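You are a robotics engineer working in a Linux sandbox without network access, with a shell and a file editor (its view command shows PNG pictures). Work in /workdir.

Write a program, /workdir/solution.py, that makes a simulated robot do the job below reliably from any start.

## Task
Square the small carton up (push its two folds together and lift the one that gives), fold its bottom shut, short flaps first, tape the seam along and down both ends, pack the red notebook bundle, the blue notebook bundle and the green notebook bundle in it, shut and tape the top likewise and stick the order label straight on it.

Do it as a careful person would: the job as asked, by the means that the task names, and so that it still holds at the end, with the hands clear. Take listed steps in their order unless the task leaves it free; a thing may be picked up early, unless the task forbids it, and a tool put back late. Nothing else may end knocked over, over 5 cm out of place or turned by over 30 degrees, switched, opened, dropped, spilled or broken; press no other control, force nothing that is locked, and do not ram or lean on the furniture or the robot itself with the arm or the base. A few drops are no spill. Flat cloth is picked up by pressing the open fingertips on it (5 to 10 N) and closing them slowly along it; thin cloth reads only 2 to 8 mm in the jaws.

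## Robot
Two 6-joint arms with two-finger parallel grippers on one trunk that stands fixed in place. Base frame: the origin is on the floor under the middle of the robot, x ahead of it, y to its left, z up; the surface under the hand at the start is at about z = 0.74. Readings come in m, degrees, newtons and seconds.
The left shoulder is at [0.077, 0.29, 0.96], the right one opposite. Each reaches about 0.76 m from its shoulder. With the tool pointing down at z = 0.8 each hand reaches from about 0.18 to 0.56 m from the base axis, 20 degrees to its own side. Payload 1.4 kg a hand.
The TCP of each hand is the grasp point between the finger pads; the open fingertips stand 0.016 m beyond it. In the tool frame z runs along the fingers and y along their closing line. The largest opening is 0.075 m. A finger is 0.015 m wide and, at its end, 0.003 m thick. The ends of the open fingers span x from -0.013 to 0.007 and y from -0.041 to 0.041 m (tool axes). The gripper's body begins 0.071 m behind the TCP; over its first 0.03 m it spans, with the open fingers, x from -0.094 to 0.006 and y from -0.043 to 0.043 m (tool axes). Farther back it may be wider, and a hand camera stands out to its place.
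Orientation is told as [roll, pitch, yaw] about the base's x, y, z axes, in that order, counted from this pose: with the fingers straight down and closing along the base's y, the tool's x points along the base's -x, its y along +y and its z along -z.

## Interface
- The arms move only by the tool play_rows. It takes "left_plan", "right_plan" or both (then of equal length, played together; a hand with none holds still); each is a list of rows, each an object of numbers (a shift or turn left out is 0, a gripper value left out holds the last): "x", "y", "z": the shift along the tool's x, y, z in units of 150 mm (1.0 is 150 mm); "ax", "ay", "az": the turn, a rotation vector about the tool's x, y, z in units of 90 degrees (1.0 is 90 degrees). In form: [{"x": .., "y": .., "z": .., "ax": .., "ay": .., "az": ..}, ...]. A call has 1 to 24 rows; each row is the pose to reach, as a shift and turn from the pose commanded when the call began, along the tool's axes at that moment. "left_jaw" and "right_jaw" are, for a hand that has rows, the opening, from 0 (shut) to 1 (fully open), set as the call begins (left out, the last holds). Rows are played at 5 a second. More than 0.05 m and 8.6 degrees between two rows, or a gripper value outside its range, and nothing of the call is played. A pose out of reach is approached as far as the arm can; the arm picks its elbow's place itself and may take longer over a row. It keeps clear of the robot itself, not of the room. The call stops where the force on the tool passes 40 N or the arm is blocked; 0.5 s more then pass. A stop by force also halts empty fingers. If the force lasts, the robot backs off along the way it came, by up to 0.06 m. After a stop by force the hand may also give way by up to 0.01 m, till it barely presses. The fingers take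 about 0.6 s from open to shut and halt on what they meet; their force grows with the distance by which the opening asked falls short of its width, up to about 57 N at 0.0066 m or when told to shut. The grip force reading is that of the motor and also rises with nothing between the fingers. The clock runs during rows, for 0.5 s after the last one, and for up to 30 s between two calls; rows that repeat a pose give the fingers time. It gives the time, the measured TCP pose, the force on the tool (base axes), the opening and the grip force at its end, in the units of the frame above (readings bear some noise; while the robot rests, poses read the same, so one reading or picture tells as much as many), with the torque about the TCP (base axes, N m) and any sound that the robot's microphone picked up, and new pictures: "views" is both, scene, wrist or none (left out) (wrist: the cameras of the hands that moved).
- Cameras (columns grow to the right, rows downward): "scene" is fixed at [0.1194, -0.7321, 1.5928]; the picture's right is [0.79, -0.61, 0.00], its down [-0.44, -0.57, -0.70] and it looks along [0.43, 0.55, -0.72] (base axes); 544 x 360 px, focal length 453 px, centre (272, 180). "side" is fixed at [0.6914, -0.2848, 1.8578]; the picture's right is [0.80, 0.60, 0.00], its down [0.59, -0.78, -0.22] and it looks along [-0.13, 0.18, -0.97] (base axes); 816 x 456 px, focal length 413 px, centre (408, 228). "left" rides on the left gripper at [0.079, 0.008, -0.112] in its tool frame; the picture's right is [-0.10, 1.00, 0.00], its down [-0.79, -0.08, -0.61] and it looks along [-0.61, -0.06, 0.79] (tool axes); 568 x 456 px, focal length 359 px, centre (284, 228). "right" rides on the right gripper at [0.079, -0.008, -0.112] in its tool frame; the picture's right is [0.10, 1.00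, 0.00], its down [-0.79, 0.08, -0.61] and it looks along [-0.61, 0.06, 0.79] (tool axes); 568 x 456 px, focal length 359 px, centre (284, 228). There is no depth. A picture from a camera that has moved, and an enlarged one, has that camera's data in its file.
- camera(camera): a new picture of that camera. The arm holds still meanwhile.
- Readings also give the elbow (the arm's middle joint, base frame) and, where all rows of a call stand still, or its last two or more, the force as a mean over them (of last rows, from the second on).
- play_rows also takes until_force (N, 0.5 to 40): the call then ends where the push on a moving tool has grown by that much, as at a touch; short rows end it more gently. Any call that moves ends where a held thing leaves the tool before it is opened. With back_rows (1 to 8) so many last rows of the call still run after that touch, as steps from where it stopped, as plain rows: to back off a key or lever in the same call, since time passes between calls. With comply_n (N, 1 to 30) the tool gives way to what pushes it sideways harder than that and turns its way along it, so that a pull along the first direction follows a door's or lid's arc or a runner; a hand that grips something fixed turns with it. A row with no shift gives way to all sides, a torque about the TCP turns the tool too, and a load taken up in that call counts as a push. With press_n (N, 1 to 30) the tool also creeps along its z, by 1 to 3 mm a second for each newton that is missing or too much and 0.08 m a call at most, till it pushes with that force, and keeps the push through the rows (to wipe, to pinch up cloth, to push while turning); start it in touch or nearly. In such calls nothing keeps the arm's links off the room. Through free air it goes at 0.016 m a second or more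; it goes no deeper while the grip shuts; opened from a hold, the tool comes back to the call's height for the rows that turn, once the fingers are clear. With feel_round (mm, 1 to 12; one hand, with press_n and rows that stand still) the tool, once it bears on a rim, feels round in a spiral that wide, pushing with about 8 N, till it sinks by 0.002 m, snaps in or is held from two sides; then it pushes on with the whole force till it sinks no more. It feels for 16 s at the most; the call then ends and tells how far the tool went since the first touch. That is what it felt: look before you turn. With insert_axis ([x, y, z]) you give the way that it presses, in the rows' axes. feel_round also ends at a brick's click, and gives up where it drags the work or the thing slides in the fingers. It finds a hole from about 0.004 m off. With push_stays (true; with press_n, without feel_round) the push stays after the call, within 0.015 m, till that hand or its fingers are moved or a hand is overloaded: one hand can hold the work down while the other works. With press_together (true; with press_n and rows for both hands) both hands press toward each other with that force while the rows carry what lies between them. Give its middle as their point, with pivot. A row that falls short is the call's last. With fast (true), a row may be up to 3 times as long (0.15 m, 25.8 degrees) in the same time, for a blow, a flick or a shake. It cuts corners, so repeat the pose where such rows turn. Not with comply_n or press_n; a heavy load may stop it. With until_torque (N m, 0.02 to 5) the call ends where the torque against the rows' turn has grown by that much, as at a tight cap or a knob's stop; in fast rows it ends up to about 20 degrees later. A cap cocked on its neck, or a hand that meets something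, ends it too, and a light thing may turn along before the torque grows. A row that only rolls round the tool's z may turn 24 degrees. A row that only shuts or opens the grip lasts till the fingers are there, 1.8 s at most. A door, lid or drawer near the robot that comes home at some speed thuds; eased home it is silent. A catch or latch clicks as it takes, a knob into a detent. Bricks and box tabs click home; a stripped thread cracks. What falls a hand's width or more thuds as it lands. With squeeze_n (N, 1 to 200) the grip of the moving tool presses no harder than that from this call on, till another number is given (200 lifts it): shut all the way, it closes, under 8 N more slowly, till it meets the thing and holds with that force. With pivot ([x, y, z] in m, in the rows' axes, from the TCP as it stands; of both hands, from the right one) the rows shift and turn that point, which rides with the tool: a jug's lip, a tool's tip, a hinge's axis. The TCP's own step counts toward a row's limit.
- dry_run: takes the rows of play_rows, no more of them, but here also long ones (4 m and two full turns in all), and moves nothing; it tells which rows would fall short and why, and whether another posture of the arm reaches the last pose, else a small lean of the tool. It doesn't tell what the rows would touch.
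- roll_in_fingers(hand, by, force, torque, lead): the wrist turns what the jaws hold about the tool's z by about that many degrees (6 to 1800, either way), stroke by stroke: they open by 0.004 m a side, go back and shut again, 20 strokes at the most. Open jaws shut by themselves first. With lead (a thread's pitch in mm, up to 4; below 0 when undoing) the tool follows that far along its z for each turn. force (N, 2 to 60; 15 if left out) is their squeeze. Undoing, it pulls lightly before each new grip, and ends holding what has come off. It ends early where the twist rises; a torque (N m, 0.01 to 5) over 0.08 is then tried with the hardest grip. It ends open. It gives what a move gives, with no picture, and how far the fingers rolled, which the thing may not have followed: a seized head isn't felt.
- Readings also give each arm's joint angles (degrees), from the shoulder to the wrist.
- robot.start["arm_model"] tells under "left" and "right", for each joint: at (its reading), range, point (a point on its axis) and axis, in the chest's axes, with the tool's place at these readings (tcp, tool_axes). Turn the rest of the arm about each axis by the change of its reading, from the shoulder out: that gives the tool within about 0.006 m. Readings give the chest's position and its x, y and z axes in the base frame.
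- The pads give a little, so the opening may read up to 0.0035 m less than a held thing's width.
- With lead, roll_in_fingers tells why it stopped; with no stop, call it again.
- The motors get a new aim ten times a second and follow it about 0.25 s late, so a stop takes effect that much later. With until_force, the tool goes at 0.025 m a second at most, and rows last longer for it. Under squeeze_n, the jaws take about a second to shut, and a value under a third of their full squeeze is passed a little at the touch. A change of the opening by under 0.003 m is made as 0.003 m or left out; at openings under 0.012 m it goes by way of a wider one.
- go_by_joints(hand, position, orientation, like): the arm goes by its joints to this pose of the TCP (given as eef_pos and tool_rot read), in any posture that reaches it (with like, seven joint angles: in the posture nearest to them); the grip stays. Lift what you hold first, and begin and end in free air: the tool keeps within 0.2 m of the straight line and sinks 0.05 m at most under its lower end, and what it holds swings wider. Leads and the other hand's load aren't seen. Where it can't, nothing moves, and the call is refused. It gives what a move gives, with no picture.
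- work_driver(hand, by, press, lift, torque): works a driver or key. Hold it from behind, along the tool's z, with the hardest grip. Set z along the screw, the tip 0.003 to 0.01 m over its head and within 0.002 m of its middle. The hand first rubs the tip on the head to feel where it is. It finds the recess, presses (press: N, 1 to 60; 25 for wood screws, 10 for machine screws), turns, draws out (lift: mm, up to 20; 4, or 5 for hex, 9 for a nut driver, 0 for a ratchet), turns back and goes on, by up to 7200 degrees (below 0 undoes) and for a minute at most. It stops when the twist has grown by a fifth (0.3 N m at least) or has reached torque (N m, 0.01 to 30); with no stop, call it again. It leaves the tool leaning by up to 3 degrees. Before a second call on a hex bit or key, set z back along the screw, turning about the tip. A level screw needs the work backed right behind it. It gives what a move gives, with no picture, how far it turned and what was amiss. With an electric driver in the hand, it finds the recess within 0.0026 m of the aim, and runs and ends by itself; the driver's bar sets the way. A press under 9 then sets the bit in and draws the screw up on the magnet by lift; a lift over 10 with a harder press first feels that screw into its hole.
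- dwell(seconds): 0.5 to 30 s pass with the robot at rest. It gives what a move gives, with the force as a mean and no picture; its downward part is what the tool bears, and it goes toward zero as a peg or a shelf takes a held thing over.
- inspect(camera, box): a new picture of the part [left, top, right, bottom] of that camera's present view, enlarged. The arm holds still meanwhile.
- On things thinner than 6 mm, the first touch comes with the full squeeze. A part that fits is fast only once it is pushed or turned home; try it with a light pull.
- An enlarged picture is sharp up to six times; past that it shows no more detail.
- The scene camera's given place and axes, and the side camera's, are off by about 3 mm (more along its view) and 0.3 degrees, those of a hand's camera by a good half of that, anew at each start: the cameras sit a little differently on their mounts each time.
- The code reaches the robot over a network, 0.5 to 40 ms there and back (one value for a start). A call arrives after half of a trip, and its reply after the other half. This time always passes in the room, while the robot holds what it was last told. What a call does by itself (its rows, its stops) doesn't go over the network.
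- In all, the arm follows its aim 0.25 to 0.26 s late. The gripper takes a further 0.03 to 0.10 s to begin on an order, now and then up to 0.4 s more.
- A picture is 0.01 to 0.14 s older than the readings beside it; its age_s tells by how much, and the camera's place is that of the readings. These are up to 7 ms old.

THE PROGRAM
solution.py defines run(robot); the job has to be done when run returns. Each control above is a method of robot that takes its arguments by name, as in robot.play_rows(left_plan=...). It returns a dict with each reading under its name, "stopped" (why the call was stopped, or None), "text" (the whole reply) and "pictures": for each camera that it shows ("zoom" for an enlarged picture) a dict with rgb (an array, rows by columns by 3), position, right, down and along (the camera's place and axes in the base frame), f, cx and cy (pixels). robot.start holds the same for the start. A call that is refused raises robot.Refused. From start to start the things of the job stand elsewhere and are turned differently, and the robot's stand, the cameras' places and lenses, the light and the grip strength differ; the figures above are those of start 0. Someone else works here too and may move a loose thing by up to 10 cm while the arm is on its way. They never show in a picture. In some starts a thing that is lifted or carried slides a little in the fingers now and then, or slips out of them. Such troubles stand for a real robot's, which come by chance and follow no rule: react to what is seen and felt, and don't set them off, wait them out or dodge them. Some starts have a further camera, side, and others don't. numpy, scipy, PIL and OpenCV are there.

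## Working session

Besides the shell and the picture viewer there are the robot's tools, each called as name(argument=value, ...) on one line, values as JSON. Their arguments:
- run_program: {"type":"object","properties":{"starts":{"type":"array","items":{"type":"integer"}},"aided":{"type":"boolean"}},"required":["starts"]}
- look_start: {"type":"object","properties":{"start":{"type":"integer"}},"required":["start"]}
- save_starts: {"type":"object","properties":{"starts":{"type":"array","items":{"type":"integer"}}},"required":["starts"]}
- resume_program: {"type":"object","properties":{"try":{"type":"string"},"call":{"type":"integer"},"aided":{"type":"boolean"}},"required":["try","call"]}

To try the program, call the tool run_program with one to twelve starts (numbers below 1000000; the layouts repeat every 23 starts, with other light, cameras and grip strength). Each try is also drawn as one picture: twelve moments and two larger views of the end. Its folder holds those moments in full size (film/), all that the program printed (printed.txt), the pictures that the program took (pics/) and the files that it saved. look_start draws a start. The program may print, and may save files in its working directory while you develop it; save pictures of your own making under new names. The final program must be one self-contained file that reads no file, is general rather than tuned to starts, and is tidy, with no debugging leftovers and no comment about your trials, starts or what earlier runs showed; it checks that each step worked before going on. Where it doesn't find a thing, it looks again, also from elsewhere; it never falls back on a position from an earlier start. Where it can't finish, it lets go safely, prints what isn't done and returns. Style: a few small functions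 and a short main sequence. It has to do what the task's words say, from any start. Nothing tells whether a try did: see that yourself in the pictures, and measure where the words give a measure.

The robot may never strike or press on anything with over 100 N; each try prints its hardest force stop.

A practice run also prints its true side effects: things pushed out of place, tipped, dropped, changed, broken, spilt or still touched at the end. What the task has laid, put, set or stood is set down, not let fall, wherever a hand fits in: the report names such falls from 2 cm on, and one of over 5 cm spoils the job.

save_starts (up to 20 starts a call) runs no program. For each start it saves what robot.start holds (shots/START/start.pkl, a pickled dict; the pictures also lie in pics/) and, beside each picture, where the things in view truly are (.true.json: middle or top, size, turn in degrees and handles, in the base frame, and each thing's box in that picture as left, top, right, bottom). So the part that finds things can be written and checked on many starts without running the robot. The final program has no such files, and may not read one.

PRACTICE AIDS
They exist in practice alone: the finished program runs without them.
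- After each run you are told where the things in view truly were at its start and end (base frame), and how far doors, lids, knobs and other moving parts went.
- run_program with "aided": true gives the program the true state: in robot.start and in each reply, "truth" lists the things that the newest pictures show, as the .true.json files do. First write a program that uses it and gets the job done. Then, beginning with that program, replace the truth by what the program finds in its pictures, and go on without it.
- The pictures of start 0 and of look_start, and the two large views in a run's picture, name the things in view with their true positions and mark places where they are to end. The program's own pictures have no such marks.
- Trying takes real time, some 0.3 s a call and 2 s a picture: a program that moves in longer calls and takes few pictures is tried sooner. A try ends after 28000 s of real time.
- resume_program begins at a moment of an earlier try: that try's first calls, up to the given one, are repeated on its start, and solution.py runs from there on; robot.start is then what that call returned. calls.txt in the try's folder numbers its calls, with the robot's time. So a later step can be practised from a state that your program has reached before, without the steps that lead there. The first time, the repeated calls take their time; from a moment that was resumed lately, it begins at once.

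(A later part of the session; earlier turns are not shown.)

```bash
cd /workdir && cat src/2_shapes.py src/3_vision.py src/4_find.py
```

```text
# ---------------------------------------------------------------- shapes

FLAT_CARTON = [block((-0.1335, 0.1335), (-0.028, 0.188), (0, 0.0035)), block((-0.056, 0.056), (-0.1915, 0.1915), (0.002, 0.007)),
               block((-0.1335, 0.1335), (-0.188, 0.028), (0.006, 0.012)), block((-0.130, 0.130), (-0.188, 0.188), (0.003, 0.009))]
HALF_WIDTH, HALF_LENGTH, HALF_HEIGHT, FLAP = 0.0835, 0.1135, 0.056, 0.08
BUNDLE = block((-0.0635, 0.0635), (-0.022, 0.022), (0, 0.093))
LABEL = block((-0.057, 0.057), (-0.038, 0.038), (0,))
FEEDER = block((-0.057, 0.086), (-0.06, 0.06), (-0.075, 0))
GUN_HANDLE = block((-0.29, -0.163), (0.0335, 0.0535), (-0.016, 0.016))
GUN_ROLL = np.array([(-0.103 + 0.054 * cos(a), 0.063 + 0.054 * sin(a), z) for a in range(0, 360, 20) for z in (-0.024, 0.024)])
GUN_NOSE = block((-0.06, 0.013), (-0.013, 0.035), (-0.029, 0.029))


def carton_plates(skew, upper, lower):
    """Walls and flaps about the carton's middle: x across it, y along the seam.

    upper: how far the front, left, back and right flaps are folded in; lower: those beneath.
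    """
    posts = np.array([(a * HALF_WIDTH * cos(skew), b * HALF_LENGTH + a * HALF_WIDTH * sin(skew), 0)
                      for a, b in ((-1, -1), (-1, 1), (1, 1), (1, -1), (-1, -1))])
    plates = []
    for k, angle in enumerate(upper):
        edge = posts[k:k + 2]
        along = unit(edge[1] - edge[0])
        plates.append(np.vstack([edge + HALF_HEIGHT * Z, edge - HALF_HEIGHT * Z]))
        for up, fold in ((Z, angle), (-Z, lower)):
            hinge = edge + np.outer([0.005, -0.005], along) + up * (HALF_HEIGHT - 0.004 * (k % 2))
            plates.append(np.vstack([hinge, hinge + FLAP * (cos(fold) * up + sin(fold) * np.cross(along, Z))]))
    return plates


def hand_parts(width):
    """The fingers, body and camera of a hand as convex pieces, in the tool's axes."""
    finger = np.vstack([block((-0.005, 0.005), (0, 0.003), (0.016,)), block((-0.02,), (0, 0.007), (-0.006,)),
                        block((-0.094, 0.007), (-0.002, 0.023), (-0.055, -0.071))]) + width / 2 * Y
    return [finger, finger * [1, -1, 1], block((-0.094, 0.006), (-0.046, 0.046), (-0.065, -0.105)),
            block((-0.076, -0.012), (-0.032, 0.032), (-0.105, -0.16)),
            block((0, 0.07), (-0.012, 0.012), (-0.118, -0.132)), block((0.066, 0.107), (-0.024, 0.024), (-0.103, -0.145))]


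def arm_parts(arm):
    """The links and the hand of an arm as convex pieces, where they are now."""
    tool, joints, hinges = arm.chain(arm.q)
    links = [Pose(joints[a], axes(joints[b] - joints[a], hinges[a])).at(
        block((-0.046, 0.046), (-0.046, 0.046), (-0.046, norm(joints[b] - joints[a]) + 0.046)))
        for a, b in ((1, 2), (2, 3), (3, 4), (4, 5))]
    return [tool.at(part) for part in hand_parts(arm.width)] + links


# ---------------------------------------------------------------- vision

Colour = namedtuple("Colour", "hue spread strength")
CARD, TAPE, GUN = Colour(55, 22, 0.15), Colour(55, 22, 0.47), Colour(32, 41, 0.42)
BUNDLE_COLOURS = {"red": Colour(-26, 14, 0.45), "blue": Colour(-114, 22, 0.33), "green": Colour(155, 25, 0.3)}


class View:
    """A picture: its camera, its lightness and tint, and where the robot is not in the way."""

    def __init__(self, picture, pose):
        self.pose, self.f, self.centre = pose, picture["f"], np.array([picture["cx"], picture["cy"]]) - 0.5
        logs = np.log(cv2.GaussianBlur(np.float32(picture["rgb"]), (0, 0), 0.9) + 4)
        self.light = logs.mean(2)
        self.tint = logs[..., 0] - logs[..., 1] + 1j * (logs[..., 1] - logs[..., 2])
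        self.clear = np.ones(self.light.shape, bool)

    def pixels(self, points):
        local = self.pose.local(points)
        return self.centre + self.f * local[..., :2] / np.maximum(local[..., 2:], 0.01)

    def rays(self, pixels):
        """Directions of pixels, in the camera's axes."""
        return np.c_[(pixels - self.centre) / self.f, np.ones(len(pixels))]

    def sample(self, image, points):
        """An image's values at points in the room; not a number where they cannot be seen."""
        where = np.moveaxis(self.pixels(points)[..., ::-1], -1, 0)
        return ndimage.map_coordinates(np.where(self.clear, image, np.nan), where, order=1, cval=np.nan)

    def covered(self, parts):
        mask = np.zeros(self.light.shape, np.uint8)
        for part in parts:
            cv2.fillConvexPoly(mask, cv2.convexHull(np.int32(16 * self.pixels(part))), 1, shift=4)
        return mask

    def shows(self, colour):
        return (abs(self.tint) > colour.strength) & (abs(wrap(np.angle(self.tint, True) - colour.hue)) < colour.spread)

    def cast(self):
        """The tint that light grey things have in this camera."""
        tints, cast = self.tint[(self.light > np.median(self.light)) & (self.light < 5.42)], 0.11 + 0.06j
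        for spread in (0.16, 0.1, 0.05):
            cast = tints[abs(tints - cast) < spread].mean()
        return cast


class Eyes:
    """Takes views with the cameras."""

    def __init__(self, robot, hands):
        self.robot, self.hands = robot, hands
        self.fixed = {name: picture for name, picture in robot.start["pictures"].items() if name not in SIDE}
        self.turn = {name: np.eye(3) for name in self.fixed}
        self.cast = {name: View(picture, None).cast() for name, picture in robot.start["pictures"].items()}

    def view(self, name, picture):
        pose = Pose(np.array(picture["position"]), axes(picture["along"], picture["right"]))
        view = View(picture, pose)
        view.camera = name
        view.tint -= self.cast[name]
        if name in self.fixed:
            view.mount = pose
        else:
            arm = self.hands[name]
            view.mount = arm.reading.inverse() @ pose
            view.q = arm.solve(arm.reading, arm.q - arm.error, ZERO, margin=-10)
        self.place(view)
        parts = [part for hand in SIDE for part in arm_parts(self.hands[hand])[:4 if hand == name else None]]
        ahead = [part for part in parts if view.pose.local(part)[:, 2].max() > 0.02]
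        view.clear = cv2.dilate(view.covered(ahead), np.ones((19, 19))) == 0
        return view

    def place(self, view):
        """Works out where a view's camera truly was."""
        if view.camera in self.fixed:
            view.pose = Pose(view.mount.p, self.turn[view.camera] @ view.mount.R)
        else:
            arm = self.hands[view.camera]
            view.pose = arm.tool(view.q + arm.error) @ view.mount.shifted(arm.camera_shift)

    def take(self, name):
        return self.view(name, self.robot.camera(camera=name)["pictures"][name])

    def enlarged(self, target, radius):
        """What the fixed cameras see round a point."""
        views = []
        for name, picture in self.fixed.items():
            whole = self.view(name, picture)
            middle, half = whole.pixels(target), whole.f * radius / norm(target - whole.pose.p)
            box = np.clip([middle - half, middle + half], 0, whole.light.shape[::-1]).astype(int)
            if (box[1] - box[0]).min() > max(half, 20):
                views.append(self.view(name, self.robot.inspect(camera=name, box=box.ravel().tolist())["pictures"]["zoom"]))
        return views

    def look(self, name, place, target, roll=0):
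        """Takes a hand's camera to a place, turned to a target, and gives its view."""
        self.hands.swing(name, watching(self.hands[name], place, target, roll), **{name + "_jaw": 0})
        return self.take(name)


def watching(arm, place, target, roll=0):
    """The aim at which the camera, at about that place, sees the target clear of the fingers."""
    line = unit(np.subtract(target, place))
    R = rot(line, roll) @ axes(line, arm.points[0] - target - 0.5 * Z) @ rot(Y, 24)
    return Pose(place + R @ [-0.079, 0, 0.126], R)


def climb(score, guesses, steps):
    """The best of the guesses, improved by ever smaller steps, and its score."""
    guesses, moves = np.array(guesses, float), np.diag(steps)[np.nonzero(steps)]
    moves = np.vstack([0 * moves[:1], moves, -moves])
    best, size = guesses[np.argmax(score(guesses))], 1.0
    while size > 0.03:
        scores = score(best + size * moves)
        best = best + size * moves[np.argmax(scores)]
        size /= 1 if np.argmax(scores) else 2
    return best, scores.max()


def fit_shape(views, masks, shape, guesses, steps):
    """The values with which the pieces shape(*values) cover the masks best, and how well they do (0 to 1)."""
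    votes = [np.float32((2.0 * mask - 1) * view.clear) for view, mask in zip(views, masks)]

    def agreement(values):
        parts = shape(*values)
        return sum(vote[view.covered(parts).view(bool)].sum() for view, vote in zip(views, votes))

    best = climb(lambda guesses: np.array([agreement(values) for values in guesses]), guesses, steps)[0]
    shared = either = 0
    for view, mask in zip(views, masks):
        inside = view.covered(shape(*best))
        near = cv2.dilate(inside, np.ones((41, 41)))
        shared += np.sum(view.clear & mask & (inside > 0))
        either += np.sum(view.clear & (mask & (near > 0) | (inside > 0)))
    return best, shared / (either + 100)


def card_outline(view):
    """Rays to where the largest piece of card in a view meets the bare table."""
    pieces = ndimage.label(ndimage.binary_closing(view.shows(CARD) & ~view.shows(TAPE), iterations=3))[0]
    card = pieces == 1 + np.argmax(np.bincount(pieces.ravel(), minlength=2)[1:])
    if card.sum() < 2000:
        return np.zeros((0, 3))
    table = (abs(view.tint) < 0.11) & (view.light > np.median(view.light[card]) - 0.25)
    other = ndimage.binary_opening(~card & ~table, iterations=3) | ~view.clear
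    edge = card & ~ndimage.binary_erosion(card) & ndimage.binary_dilation(table, iterations=4)
    edge &= ~ndimage.binary_dilation(other, iterations=7, border_value=1)
    return view.rays(np.argwhere(edge)[::5, ::-1])


def calibrate(eyes, views, flat):
    """Finds the errors of the joints and cameras by which all views of the flat carton agree."""
    outlines = [card_outline(view) for view in views]
    spread = np.r_[0.1, 0.1, 30, np.tile([1.2, 1.0, 1.0, 1.6, 2.2, 2.2, 0.0012, 0.0012, 0.0012], 2), [0.3] * 3 * len(eyes.fixed)]

    def misses(scaled):
        values = scaled * spread
        for arm, own in zip((eyes.hands.left, eyes.hands.right), values[3:21].reshape(2, 9)):
            arm.error, arm.camera_shift = own[:6], own[6:]
        eyes.turn = {name: rot(turn, 1) for name, turn in zip(eyes.fixed, values[21:].reshape(-1, 3))}
        found = []
        for view, rays in zip(views, outlines):
            eyes.place(view)
            camera = on_table(*flat + values[:3]).inverse() @ view.pose
            rays = rays @ camera.R.T
            off = [(abs(camera.p + rays * (z - camera.p[2]) / rays[:, 2:] - plate.mean(0)) - np.ptp(plate, axis=0) / 2)[:, :2].max(1)
                   for plate in FLAT_CARTON for z in plate[:2, 2]]
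            found.append(np.min(off, 0) * 900 * abs(rays[:, 2]) / norm(rays))
        return np.concatenate(found)

    scaled = np.zeros(len(spread))
    for softness in (12, 4, 1.5):
        def residuals(scaled):
            miss = misses(scaled)
            return np.r_[0.2 * miss / (1 + (miss / softness) ** 2) ** 0.4, scaled]
        scaled = least_squares(residuals, scaled, max_nfev=12).x
    return flat + (scaled * spread)[:3], np.median(abs(misses(scaled)))


# ---------------------------------------------------------------- finding things

class Job:
    """The robot, and what is known of the table and the things on it."""

    def __init__(self, robot):
        self.hands = Hands(robot)
        self.eyes = Eyes(robot, self.hands)
        self.flat = self.carton = self.gun = self.gun_home = self.label = None
        self.bundles, self.skew = {}, 0.0
        self.near_edge = self.left_edge = None


def from_shoulder(arm, target, turn, reach, height):
    """A place at that reach from the shoulder and height over the table, turned aside from the way to the target."""
    way = heading(target - arm.points[0]) + turn
    return np.array([*arm.points[0][:2], TABLE]) + [reach * cos(way), reach * sin(way), height]


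def look_down(job, name, target, turn=0, height=0.40):
    """A hand's view of a place on the table, from as steeply above as the arm can."""
    arm = job.hands[name]
    reach = np.clip(norm((target - arm.points[0])[:2]) - 0.17, 0.14, 0.34)
    return job.eyes.look(name, from_shoulder(arm, target, turn, reach, height), target)


def fit_flat(views):
    guesses = block(np.arange(0.3, 0.71, 0.05), np.arange(-0.5, 0.11, 0.05), range(-60, 61, 20))
    return fit_shape(views, [view.shows(CARD) & ~view.shows(TAPE) for view in views],
                     lambda *place: [on_table(*place).at(FLAT_CARTON[-1])], guesses, (0.02, 0.02, 8))


def circle_views(job, name, target):
    """Views of a target with the arm's joints in many different places."""
    stations = ((0, 0.20, 0.42, 0), (14, 0.30, 0.33, 60), (-18, 0.22, 0.44, 75), (-35, 0.33, 0.30, 20), (-30, 0.18, 0.30, -30),
                (-20, 0.32, 0.41, -70), (10, 0.17, 0.33, -75), (16, 0.28, 0.28, -25), (-5, 0.15, 0.27, 35), (-38, 0.26, 0.46, 0))
    return [job.eyes.look(name, from_shoulder(job.hands[name], target, -SIDE[name] * turn, reach, height), target, SIDE[name] * roll)
            for turn, reach, height, roll in stations]


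def survey(job):
    eyes = job.eyes
    flat, fit = fit_flat([eyes.view(name, picture) for name, picture in eyes.robot.start["pictures"].items()])
    middle = on_table(*flat).p
    look_down(job, "left", middle + 0.45 * Y)
    views = circle_views(job, "right", middle)
    job.right_views = [look_down(job, "right", middle + [x, -0.33, 0], height=0.44) for x in (0.08, -0.08)]
    views += eyes.enlarged(middle, 0.25) + circle_views(job, "left", middle)
    job.left_views = [look_down(job, "left", middle + [x, y, 0.09], height=0.44) for x, y in ((-0.06, 0.25), (0.12, 0.3), (0.1, 0.45), (-0.06, 0.45))]
    job.fixed_views = [eyes.take(name) for name in eyes.fixed]
    job.views = views
    job.flat, miss = calibrate(eyes, views, flat)
    print(flat, fit, job.flat, miss, job.hands.left.error, job.hands.right.error)
```

```bash
cd /workdir && for f in b.py harness.py fake2.py lib.py stubs.py; do echo "#### $f"; cat dev/$f; done; cat last.sh; cat mont.py
```

```text
#### b.py
"""b.py [run mark] < body : writes the dev solution.py and runs the kinematic stand-in (env START, V, NOFAKE)"""
import sys,glob,pickle,os,subprocess
res=None; st=os.environ.get('START','2')
if len(sys.argv)>1:
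    d=glob.glob('/workdir/runs/'+sys.argv[1]+('*' if '_' not in sys.argv[1] else ''))[0]; st=d.split('start')[1]; res=d+'/state_%s.pkl'%(sys.argv[2] if len(sys.argv)>2 else 'end')
    t=pickle.load(open(res,'rb'))[0]; L=[l.split() for l in open(d+'/calls.txt') if l[0].isdigit()]
    print('resume',os.path.basename(d),[l[0] for l in L if float(l[1])<=t+.15][-1])
src=''.join(open(f).read() for f in sorted(glob.glob('/workdir/src/*.py')))
open('/workdir/solution.py','w').write(src+open('/workdir/dev/harness.py').read()+'RESUME = %r\n'%res+sys.stdin.read())
if not os.environ.get('NOFAKE'): subprocess.run(['python3','/workdir/dev/fake2.py',str(int(st)%23)])
#### harness.py

# ======== dev harness ========
import pickle, glob, os, sys, traceback
np.set_printoptions(precision=3, suppress=True, linewidth=170)
class Tap:
    """passes calls on, keeps the last reply and the truth"""
    def __init__(s, robot): s.r = robot; s.start = robot.start; s.Refused = robot.Refused; s.last = robot.start; s.truth = {}; s.eat(robot.start)
    def eat(s, r):
        s.last = r; s.fresh = r.get('truth') or []
        for t in s.fresh: s.truth[t['name']] = t
        for k in r:
            if 'reach' in k or 'leant' in k or k == 'heard' or 'stopped in' in k: print('  NOTE %.0f' % r['time'], k, str(r[k])[:110])
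    def __getattr__(s, k):
        def call(**kw): r = getattr(s.r, k)(**kw); s.eat(r); return r
        return call
    def __reduce__(s): return (str, ('robot',))
def hinges(T): return ' '.join(''.join(w[0] if w != 'back' else 'k' for w in t['name'].split()[2:]) + '=%d' % t['now'] for t in sorted(T, key=lambda t: t['name']) if 'now' in t and 'right wall' not in t['name'] and 'back wall' not in t['name'])
def tr(name): return TAP.truth.get(name)
def true_carton():
    T = {t['name']: t for t in TAP.fresh}
    for a, b in (('small carton left wall', 'small carton right wall'), ('small carton', 'small carton back wall')):
        if a in T and b in T: return (np.array(T[a]['centre']) + T[b]['centre']) / 2
def now(tag='', hands=''):
    t = next((t for t in TAP.fresh if t['name'] == 'small carton'), None)
    print(tag, hinges(TAP.fresh), true_carton(), t and (t['yaw'] + 90, t['tilt']), *['%s %s e%s F%s' % (h[0], JOB.hands[h].now.p, ((JOB.hands[h].now.p - JOB.hands[h].aim.p) * 1e3).round(), JOB.hands[h].force.round()) for h in SIDE if h[0] in hands])
def snap(P, rad=.2, cam='side'):
    v = JOB.eyes.view(cam, JOB.eyes.fixed[cam]); m, k = v.pixels(np.array(P)), v.f * rad / norm(P - v.pose.p)
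    TAP.inspect(camera=cam, box=np.clip([m - k, m + k], 0, v.light.shape[::-1]).astype(int).ravel().tolist())
def mark(name):
    if type(TAP.r).__name__ != 'Fake': pickle.dump((TAP.last['time'], JOB), open('state_%s.pkl' % name, 'wb'))
def run(robot):
    global TAP, JOB
    TAP = Tap(robot)
    if RESUME:
        JOB = loadjob(RESUME); JOB.hands.robot = JOB.eyes.robot = TAP
    else: JOB = Job(TAP)
    try: body(JOB)
    except Failed as e: print('FAILED', e, [f.name for f in traceback.extract_tb(e.__traceback__)][2:])
    mark('end')
def freeze(o):
    if isinstance(o, Pose): return {'__c': 'Pose', 'v': tuple(o)}
    if isinstance(o, Tap): return None
    if type(o).__name__ in ('Job', 'Hands', 'Eyes', 'Arm', 'View'): return {'__c': type(o).__name__, 'v': {k: freeze(v) for k, v in vars(o).items() if not (k == 'hands' and type(o).__name__ == 'Eyes')}}
    if isinstance(o, dict): return {k: freeze(v) for k, v in o.items()}
    return type(o)(map(freeze, o)) if type(o) in (list, tuple) else o
def thaw(o):
    if isinstance(o, dict) and '__c' in o:
        if o['__c'] == 'Pose': return Pose(*o['v'])
        x = object.__new__(globals()[o['__c']]); vars(x).update(thaw(o['v'])); return x
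    if isinstance(o, dict): return {k: thaw(v) for k, v in o.items()}
    return type(o)(map(thaw, o)) if type(o) in (list, tuple) else o
def mark(name):
    if type(TAP.r).__name__ != 'Fake': pickle.dump((TAP.last['time'], freeze(JOB)), open('state_%s.pkl' % name, 'wb'))
def loadjob(f):
    job = thaw(pickle.load(open(f, 'rb'))[1]); job.eyes.hands = job.hands; return job
#### fake2.py
"""kinematic stand-in for the dev solution.py: fake2.py start..."""
import sys,os,io,contextlib,traceback; sys.path.insert(0,'/workdir/dev')
import lib, numpy as np
S={'__name__':'sol'}; exec(compile(open('/workdir/solution.py').read(),'/workdir/solution.py','exec'),S)
globals().update({k:v for k,v in S.items() if k!='__name__'})
import base
def edges(parts): return np.vstack([((p[:,None]*t+p[None]*(1-t)).reshape(-1,3)) for p in parts for t in (0,.25,.5)])
class Fake:
    class Refused(Exception): pass
    def __init__(s,n):
        s.n=n; s.start=lib.start(n); s.start['truth']=lib.truths(n); s.a={h:Arm(h,s.start) for h in SIDE}; s.q={h:s.a[h].q for h in SIDE}; s.c={h:s.a[h].reading for h in SIDE}; s.w={h:.075 for h in SIDE}; s.t=0; s.warn={}
        if RESUME:
            j=loadjob(RESUME); s.q={h:j.hands[h].told_q for h in SIDE}; s.c={h:j.hands[h].told for h in SIDE}; s.w={h:j.hands[h].width for h in SIDE}; s.a={h:j.hands[h] for h in SIDE}
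        s.shown=dict(s.q)
    def note(s,kind,v,extra=''):
        k=(kind,'>'.join(f.name for f in traceback.extract_stack() if 'solution' in f.filename and f.name not in ('run','body','go','play','both','<genexpr>','call','<listcomp>','swing')))
        ln=[f.lineno for f in traceback.extract_stack() if 'solution' in f.filename and f.name==k[1].split('>')[-1]]
        if k not in s.warn or v>s.warn[k][0]: s.warn[k]=(v,ln,extra)
    def rep(s):
        r={k:v for k,v in s.start.items() if k!='arm_model'}; r['time']=s.t; r['stopped']=None; r['text']=''
        for h in SIDE:
            c=s.a[h].tool(s.shown[h]); r[h+'_eef_pos']=list(c.p); r[h+'_tool_rot']=list(base.to_rpy(c.R)); r[h+'_joint angles']=list(np.insert(s.shown[h],2,0)); r[h+'_width']=s.w[h]
        r['pictures']=dict(r['pictures'],zoom=r['pictures']['scene']); return r
    def play_rows(s,**kw):
        for h in SIDE:
            c0=s.c[h]
            if h+'_jaw' in kw: assert h+'_plan' in kw and 0<=kw[h+'_jaw']<=1; s.w[h]=kw[h+'_jaw']*0.075
            for w in kw.get(h+'_plan',[]):
                c=c0@Pose(np.array([w[k] for k in 'xyz'])*0.15,rot(np.array([w['a'+k] for k in 'xyz']),90)); assert c.steps_to(s.c[h],.05,8.6)<1,'row too long'; s.c[h]=c
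        s.t+=.5+.2*len(kw.get('left_plan') or kw['right_plan']); return s.rep()
    def camera(s,**k): return s.rep()
    inspect=dwell=camera
play=Hands.play
def checked(self,orders,options):
    F=self.robot.r; job=S['JOB']
    for rows in zip(*orders.values()):
        q={h:self[h].aim_q for h in SIDE}
        for arm,o in zip(orders,rows):
            q[arm.name]=o[1]; F.shown[arm.name]=o[1]-arm.error; a=norm(rotvec(arm.tool(o[1]).R.T@o[0].R))
            if a>4: F.note('relaxed '+arm.name,a,o[1].round())
            a=abs(o[1]-arm.error+arm.lead(o[1],o[0].push)-np.clip(o[1]-arm.error+arm.lead(o[1],o[0].push),*arm.limits.T)).max()
            if a>2: F.note('clipped '+arm.name,a,o[1].round())
        B={}
        for h in SIDE:
            k=type('K',(),{'chain':lambda _,q,a=self[h]:(lambda t,p,x:(t.p,t.R,p,x))(*a.chain(q))})(); w=options.get(h+'_jaw',F.w[h]/.075)*.075; B[h]=base.arm_balls(k,q[h],w)
            if self[h] in orders:
                g=base.box_gap(B[h],base.BODY).min()
                if g<.012: F.note('body '+h,-g*1e3)
                g=(B[h][:,2]-B[h][:,3]).min()-.74
                if g<-.003: F.note('table '+h,-g*1e3)
                if (B[h][:,1]+B[h][:,3]).max()>.5: F.note('shelf',(B[h][:,1]+B[h][:,3]).max())
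                for nm,(P,C) in (S['obstacles'](job) if 'obstacles' in S else {}).items():
                    g=(outside(P.local(B[h][:,:3]),C)-B[h][:,3]).min()
                    if g<.004 and not (self[h].weight or 'pick' in str([f.name for f in traceback.extract_stack()])): F.note(nm+' '+h,-g*1e3)
        g=base.ball_gap(B['left'],B['right'])
        if g<.012: F.note('arms',-g*1e3)
    return play(self,orders,options)
Hands.play=checked
if os.path.exists('/workdir/dev/stubs.py'): exec(open('/workdir/dev/stubs.py').read(),S)
for n in sys.argv[1:]:
    F=Fake(int(n)); out=io.StringIO()
    try:
        with contextlib.redirect_stdout(out): S['run'](F)
    except Exception as e: print('CRASH',repr(e),[(f.lineno,f.line[:80]) for f in traceback.extract_tb(e.__traceback__)][-3:])
    print('fake',n,'t=%.0f'%F.t,*[l for l in out.getvalue().split('\n') if os.environ.get('V') or 'FAILED' in l],sep='\n' if os.environ.get('V') else ' ')
    for k,v in F.warn.items(): print('   ',*k,'%.3g'%v[0],*v[1:])
#### lib.py
"""offline: the concatenated source as a namespace"""
import glob,pickle,json,os,sys
os.environ['OMP_NUM_THREADS']='1'
SRC=''.join(open(f).read() for f in sorted(glob.glob('/workdir/src/*.py')))
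open('/tmp/src_all.py','w').write(SRC); exec(compile(SRC,'/tmp/src_all.py','exec'))
from PIL import Image
np.set_printoptions(precision=3,suppress=True,linewidth=170)
def start(i): return pickle.load(open(f'/workdir/shots/{i}/start.pkl','rb'))
def thing(T,name): return next((t for t in T if t['name']==name),None)
def truths(n):
    T={}
    for m in (n%23,n%23+23,n%23+46):
        for f in glob.glob(f'/workdir/shots/{m}/pics/*.true.json'):
            for t in json.load(open(f))['things']: T[(t['name'],str(np.round(t.get('centre',[0]),2)))]=t
    return list(T.values())
def show(ims,cols=3,out='/tmp/m.png'):
    h=max(i.shape[0] for i in ims); w=max(i.shape[1] for i in ims); cols=min(cols,len(ims))
    m=np.zeros((h*((len(ims)+cols-1)//cols),w*cols,3),np.uint8)
    for k,i in enumerate(ims): m[k//cols*h:k//cols*h+i.shape[0],k%cols*w:k%cols*w+i.shape[1]]=i if i.ndim==3 else i[...,None]
    Image.fromarray(m).save(out)
class Still:
    def __init__(s,st): s.start=st
#### stubs.py
def calibrate(eyes, views, flat): return flat, 0
#!/bin/bash
# montage of the last N pictures of the last run: last.sh cols width N [pattern]
d=$(ls -d runs/* | sort -V | tail -1); python3 mont.py 2>/dev/null /tmp/m.png ${1:-3} ${2:-544} $(ls $d/pics/*.png | sort -V | grep -v '/000_' | grep -E "${4:-zoom}" | tail -${3:-3})
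import sys
from PIL import Image, ImageDraw
# usage: mont.py out cols width files...
out,cols,w=sys.argv[1],int(sys.argv[2]),int(sys.argv[3]); fs=sys.argv[4:]
ims=[Image.open(f).convert('RGB') for f in fs]
ims=[i.resize((w,int(i.height*w/i.width)),Image.LANCZOS) for i in ims]
rows=[ims[i:i+cols] for i in range(0,len(ims),cols)]
H=sum(max(i.height for i in r) for r in rows)
m=Image.new('RGB',(w*cols,H)); y=0;k=0
for r in rows:
    for j,i in enumerate(r):
        ImageDraw.Draw(i).text((3,3),fs[k].split('/')[-1],fill=(255,255,0)); k+=1
        m.paste(i,(j*w,y))
    y+=max(i.height for i in r)
m.save(out)
```

```bash
cd /workdir && for f in sq.py turn.py short.py long.py long2.py stage.py tapehead.py; do echo "#### $f"; cat dev/$f; done
```

```text
#### sq.py
def run(robot):
    b = Bot(robot); t = thing(b.truth, "small carton"); stage(b); Q = rot(Z, t['yaw'] + 90); u = Q[:, 1]; c = np.array([*t['centre'][:2], .74])
    RL = Q @ rpy(-32, 0, 0); RR = Q @ rpy(45, 0, -20)
    L = at(c + .122 * u, RL); R = at(c - .29 * u, RR)
    b.move(left=up(L, 0.11), right=up(R, 0.12), left_jaw=0, right_jaw=0)
    b.move(left=up(L, 0.02), right=up(R, 0.02))
    b.move(left=up(L, -0.010), right=up(R, -0.010), step=0.01)
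    zl, zr = tip(b, 'left')[2], tip(b, 'right')[2]; print(zl, zr)
    look(b, P=c - .08 * u, cam='side')
    g = at(c - .283 * u + (zr - .74 + .004) * Z, RR); b.move(right=g, step=0.01); b.settle(3, right=g)
    b.move(right=up(b.cmd['right'], .034 * u), step=0.005); A, C = tip(b, 'left'), tip(b, 'right')
    both(b, [squeeze(b, A, C, RL, RR, 7)], step=.006, turn=3); D0 = span(b); A, C = tip(b, 'left'), tip(b, 'right'); print('D0', D0, A, C)
    if D0 < .37 and type(robot).__name__ != 'Fake': return
    for F in (9, 14, 18, 21, 24):
        both(b, [squeeze(b, A, C + .04 * Z + .002 * u, RL, RR, F)], step=.006, turn=3); now(b, 'F%d %.4f' % (F, span(b) - D0))
        if span(b) < D0 - .015: break
    def tube(c, Q, phi, lift, F, tl=52):
        u = Q[:, 1]; A = c + .113 * u + (zl - .74 + lift) * Z; d = -u * (.22 + .16 * np.cos(np.radians(phi))) + Z * .16 * np.sin(np.radians(phi))
        return squeeze(b, A, A + d + unit(d) * (D0 - .38), Q @ rpy(-tl, 0, 0), Q @ rpy(45, 0, -20), F)
    def phi(): return np.degrees(np.arccos(np.clip(((span(b) - D0 + .38) ** 2 - .074) / .0704, -1, 1)))
    both(b, [tube(c, Q, 45, 0, 11, 32), tube(c, Q, 65, .012, 9, 32)], step=.01, turn=3); now(b, '65 %.0f' % phi()); look(b, P=c)
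    c = np.array([.43, -.22, .74]); Q = np.eye(3)
    both(b, [tube(c, Q, 85, .012, 8)], step=.015, turn=3); now(b, '85 %.0f' % phi())
    both(b, [tube(c, Q, a, .0, 8) for a in (100, 112)], step=.01, turn=3); now(b, '112 %.0f' % phi()); look(b, P=c)
    for a, F in ((100, 4), (92, 1), (86, 0)): both(b, [tube(c, Q, a, .0, F)], step=.01, turn=3); now(b, '%d %.0f' % (a, phi()))
    b.move(left=up(b.cmd['left'], (0, .03, .03)), right=up(b.cmd['right'], (0, -.03, .03)), step=.01); look(b, P=c); look(b, P=c, cam='side')
#### turn.py
def run(robot):
    b = Bot(robot); c = np.array([.43, -.24, .85]); look(b, P=c, cam='side')
    half = np.array([0.004, .115, 0])
    def held(x, z, th, F, gap=0, down=0):
        H = np.array([x, -.249, z]); d = half + gap * Y
        return squeeze(b, H + d, H - d, rot(Y, th) @ rpy(-35, 0, 0), rot(Y, th) @ rpy(35, 0, 0), F, down)
    both(b, [held(.40, .90, -40, 0, .06), held(.394, .835, -68, 0, .03)]); b.state('near')
    both(b, [held(.394, .835, -68, 0), held(.394, .835, -68, 6)], step=.008); b.state('sq'); now(b); look(b, P=c)
    def arc(a): s, k = np.sin(np.radians(a)), np.cos(np.radians(a)); return -.166 * k + .095 * s, .74 + .166 * s + .095 * k
    both(b, [held(.394 - a / 65 * .02, arc(a)[1] + .005, -68 + a * .85, 6) for a in range(5, 36, 10)], step=.012, turn=4); now(b, '35'); look(b, P=c)
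    both(b, [held(.394 - a / 65 * .02, arc(a)[1] + .005, -68 + a * .85, 6) for a in range(45, 66, 10)], step=.012, turn=4); now(b, '65'); look(b, P=c)
    both(b, [held(.374 + arc(a)[0] - arc(65)[0], arc(a)[1], -13 + (a - 65) * .2, 6, down=2) for a in range(70, 91, 5)], step=.012, turn=4); now(b, '90'); b.state(); look(b, P=c)
    x, z = .374 + arc(90)[0] - arc(65)[0], arc(90)[1]
    both(b, [held(x, z, -8, 0), held(x, z, -8, 0, .04)], step=.008); look(b, P=c); look(b, P=c, cam='side')
    print([(t['name'], t['centre']) for t in b.truth if 'wall' in t['name']])
#### short.py
def run(robot):
    b = Bot(robot); c = np.array([.381, -.105, .928]); P = (.4, -.12, .93); u = rot(Z, 0) @ Y
    def fl(a, F, r=.06, t=45):
        out = []
        for h, s in (('left', 1), ('right', -1)):
            p, d = on_flap(c + s * .107 * u, s * u, a, r); out.append(b.loaded(h, at(p, frame(-Z * cs(t) - s * u * sn(t), s * u)), F * d))
        return out
    both(b, [fl(-25, 0)]); both(b, [fl(0, 0)], step=.01); now(b)
    for a in (15, 30, 50, 70, 90, 115):
        both(b, [fl(a - 10, 2), fl(a, 2)], step=.01); now(b, a)
        if a in (30, 115): b.zoom('side', P, .2); b.state()
    both(b, [[up(p, .1) for p in fl(80, 0)]]); now(b); look(b, P=P, cam='side', rad=.2)
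#### long.py
def run(robot):
    b = Bot(robot); c = np.array([.389, -.114, .932]); P = (.4, -.12, .93); u = Y; w = X
    def ori(s, p, t): return rot(u, p) @ frame(-Z * cs(t) - s * u * sn(t), s * u)
    def st(p, jaw, r, a, z, F, tl=55, tr=55):
        return [b.loaded(h, at(c + (.078 - a) * w + s * (.107 - r) * u + z * Z + rot(u, p) @ w * jaw / 2, ori(s, p, t)), -F * Z) for h, s, t in (('left', 1, tl), ('right', -1, tr))]
    both(b, [st(-25, .075, .045, .03, .085, 0, 45, 45), st(-25, .075, .04, .02, .05, 0)], step=.02)
    both(b, [st(-25, .075, .045, .02, -.003, 4), st(-35, .075, .045, .014, 0, 4)], step=.01); now(b, 'down')
    for p, jaw, r, t in ((-40, .05, .04, 57), (-50, .03, .035, 62), (-55, .012, .025, 72)):
        both(b, [st(p, jaw, r, .008, 0, 3, t)], step=.005, turn=4, left_jaw=jaw / .075, right_jaw=jaw / .075); now(b, p)
    b.move(left=st(-55, .004, .025, .008, .003, 4, 72)[0], right=st(-50, .03, .035, .012, 0, 2)[1], left_jaw=0, right_jaw=.4); now(b, 'pinch')
    b.move(right=st(-45, .03, -.04, .014, 0, 0)[1], step=.015); now(b, 'out'); b.zoom('side', P, .2)
    def fr(a, F, p=-35, t=25): q, d = on_flap(c - .08 * w - .03 * u, -w, a, .062); return b.loaded('right', at(q, ori(-1, p, t)), F * d)
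    b.move(right=[up(fr(-25, 0), -.12 * u), fr(-25, 0)], right_jaw=0)
    for a in (20, 50, 90):
        b.move(right=[fr(a - 20, 4), fr(a - 10, 4), fr(a, 4 if a < 90 else 10)], step=.01); now(b, a)
    b.zoom('side', P, .2); b.state()
    b.move(left=st(-50, .03, .025, .012, 0, 2, 72)[0], left_jaw=.4); b.move(left=st(-45, .03, -.04, .014, 0, 0, 72)[0], step=.015); now(b, 'out')
    def bk(a, F, jaw=.075, r=.06): q, d = on_flap(c + .08 * w + .07 * u, w, a, r); return b.loaded('left', at(q - w * jaw / 2, ori(1, 0, 53)), F * d)
    b.move(left=[up(bk(0, 0), .07 * u + .03 * Z), up(bk(0, 0), .005)], left_jaw=1); now(b); b.zoom('side', P, .2)
    b.move(left=[bk(a, 4) for a in (20, 35, 50, 65)], step=.01); now(b)
    b.move(left=[bk(78, 4, .045), bk(90, 14, .045)], step=.01, left_jaw=.6); now(b)
    b.move(right=up(fr(90, 0), (0, -.12, .06))); now(b); b.state(); b.zoom('side', P, .2)
#### long2.py
def run(robot):
    b = Bot(robot); c = np.array([.38, -.114, .932]); P = (.4, -.12, .93); u = Y; w = X
    def ori(s, p, t): return rot(u, p) @ frame(-Z * cs(t) - s * u * sn(t), s * u)
    def st(p, jaw, r, a, z, F, tl=55, tr=55):
        return [b.loaded(h, at(c + (.078 - a) * w + s * (.107 - r) * u + z * Z + rot(u, p) @ w * jaw / 2, ori(s, p, t)), -F * Z) for h, s, t in (('left', 1, tl), ('right', -1, tr))]
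    L0 = b.cmd['left']
    def fr(x, z, H, D, y=.02):
        q = c + x * w + y * u + z * Z; return b.loaded('left', L0, -H * w, L0[1].T @ (c + y * u - L0[0])), b.loaded('right', at(q, ori(-1, -35, 25)), H * w - D * Z)
    b.move(right=[fr(-.11, .065, 0, 0, -.15)[1], fr(-.11, .065, 0, 0)[1]], right_jaw=0)
    for k in ((-.07, .067, 2, 0), (-.035, .065, 3, 2), (-.005, .048, 2.5, 3), (-.008, .025, 1, 4), (-.02, 0, 0, 10)):
        both(b, [fr(*k)], step=.01); now(b, k)
    b.zoom('side', P, .2); b.state()
    b.move(left=st(-50, .03, .025, .012, 0, 2, 72)[0], left_jaw=.4); b.move(left=st(-45, .03, -.04, .014, 0, 0, 72)[0], step=.015); now(b, 'out')
    def bk(a, F, jaw=.075, r=.06): q, d = on_flap(c + .08 * w + .075 * u, w, a, r); return b.loaded('left', at(q - w * jaw / 2, ori(1, 0, 56)), F * d)
    b.move(left=[up(bk(0, 0), .07 * u + .03 * Z), up(bk(0, 0), .005)], left_jaw=1); now(b); b.zoom('side', P, .2)
    b.move(left=[bk(a, 4, r=.07) for a in (20, 35, 50, 65)], step=.01); now(b)
    b.move(left=[bk(78, 4, .045), bk(90, 14, .045)], step=.01, left_jaw=.6); now(b)
    b.move(right=[fr(-.03, .04, 0, 0)[1], fr(-.03, .06, 0, 0, -.15)[1]]); now(b); b.state(); b.zoom('side', P, .2)
#### stage.py
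def stage(b):
    h = 'right'; g = gun_grasp(1, 20, a=-0.2, deep=0.003); G = gun_at(0.38, -0.599, 10); T = mul(G, g); G2 = gun_at(.29, -.68, 25)
    B = (np.array([.307, .012, .815]), rpy(0, 0, 7)); B2 = (np.array([.33, .26, .815]), rpy(0, 0, 0))
    b.move(right=up(T, 0.2), left=up(B, .12))
    reach(b, h, T); b.jaw(h, 0, hold=3)
    b.move(right=[gun_cmd(b, w, g) for w in (up(G, .04), up(G2, .04))] + [mul(G2, g)]); b.jaw(h, .075, hold=2); b.move(right=up(mul(G2, g), .16))
    h = 'left'; reach(b, h, B); b.jaw(h, 0, hold=3, views='wrist'); b.move(left=up(B, .14), hold=3); b.state('bundle', [h])
    b.move(left=[up(B2, .14), up(B2, .02)]); b.state('bundle', [h]); b.move(left=B2, step=.01); b.jaw(h, .075, hold=2); b.move(left=up(B2, .15))
#### tapehead.py
def gun_fit(t, G):
    from scipy.optimize import least_squares
    def mk(x): return G[0] + x[:3], Rot.from_rotvec(x[3:]).as_matrix() @ G[1]
    def res(x):
        p, R = mk(x); a = R[:, 0]
        return np.r_[(p + R @ [-.137, .06, 0] - t['centre']) * 1e3, (p + R @ [-.23, .0435, 0] - t['handles'][0]) * 1e3, np.degrees(np.arccos(R[2, 2])) - t['tilt'], 57 * (a[1] * cs(t['yaw']) - a[0] * sn(t['yaw'])), x[3:] * 2]
    return mk(least_squares(res, np.zeros(6)).x)
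def run(robot):
    b = Bot(robot); h = 'right'; g = gun_grasp(-1, 20, a=-0.19, deep=0.003)
    c = np.array([.385, -.111, .934]); u = rot(Z, 3) @ Y; off = np.array([.022, 0, 0]); L0 = b.cmd['left']; Q = rot(Z, 3)
    def W(s, z, lean, H=0, D=0): return gun_cmd(b, gun_pose(c + off + s * u + z * Z, u, lean), g, H * u - D * Z)
    def rep(tag, cam='scene'):
        G = mul(b.pose(h), inv(g)); b.truth = robot.camera(camera='scene')['truth']; t = thing(b.truth, 'red tape gun'); T = gun_fit(t, G) if t else G
        print(tag, 'read', ((G[0] - c - off) @ Q).round(3), 'true', ((T[0] - c) @ Q).round(3), 'n', (T[1][:, 2] @ Q).round(2), 'lean %.0f' % np.degrees(np.arctan2(T[1][2, 1], -T[1][2, 0])), b.force(h), thing(b.truth, 'small carton')['centre'], [t for t in b.truth if 'tape' in t['name'] and 'gun' not in t['name']])
        if cam: b.zoom(cam, G[0] - off, 0.1)
```

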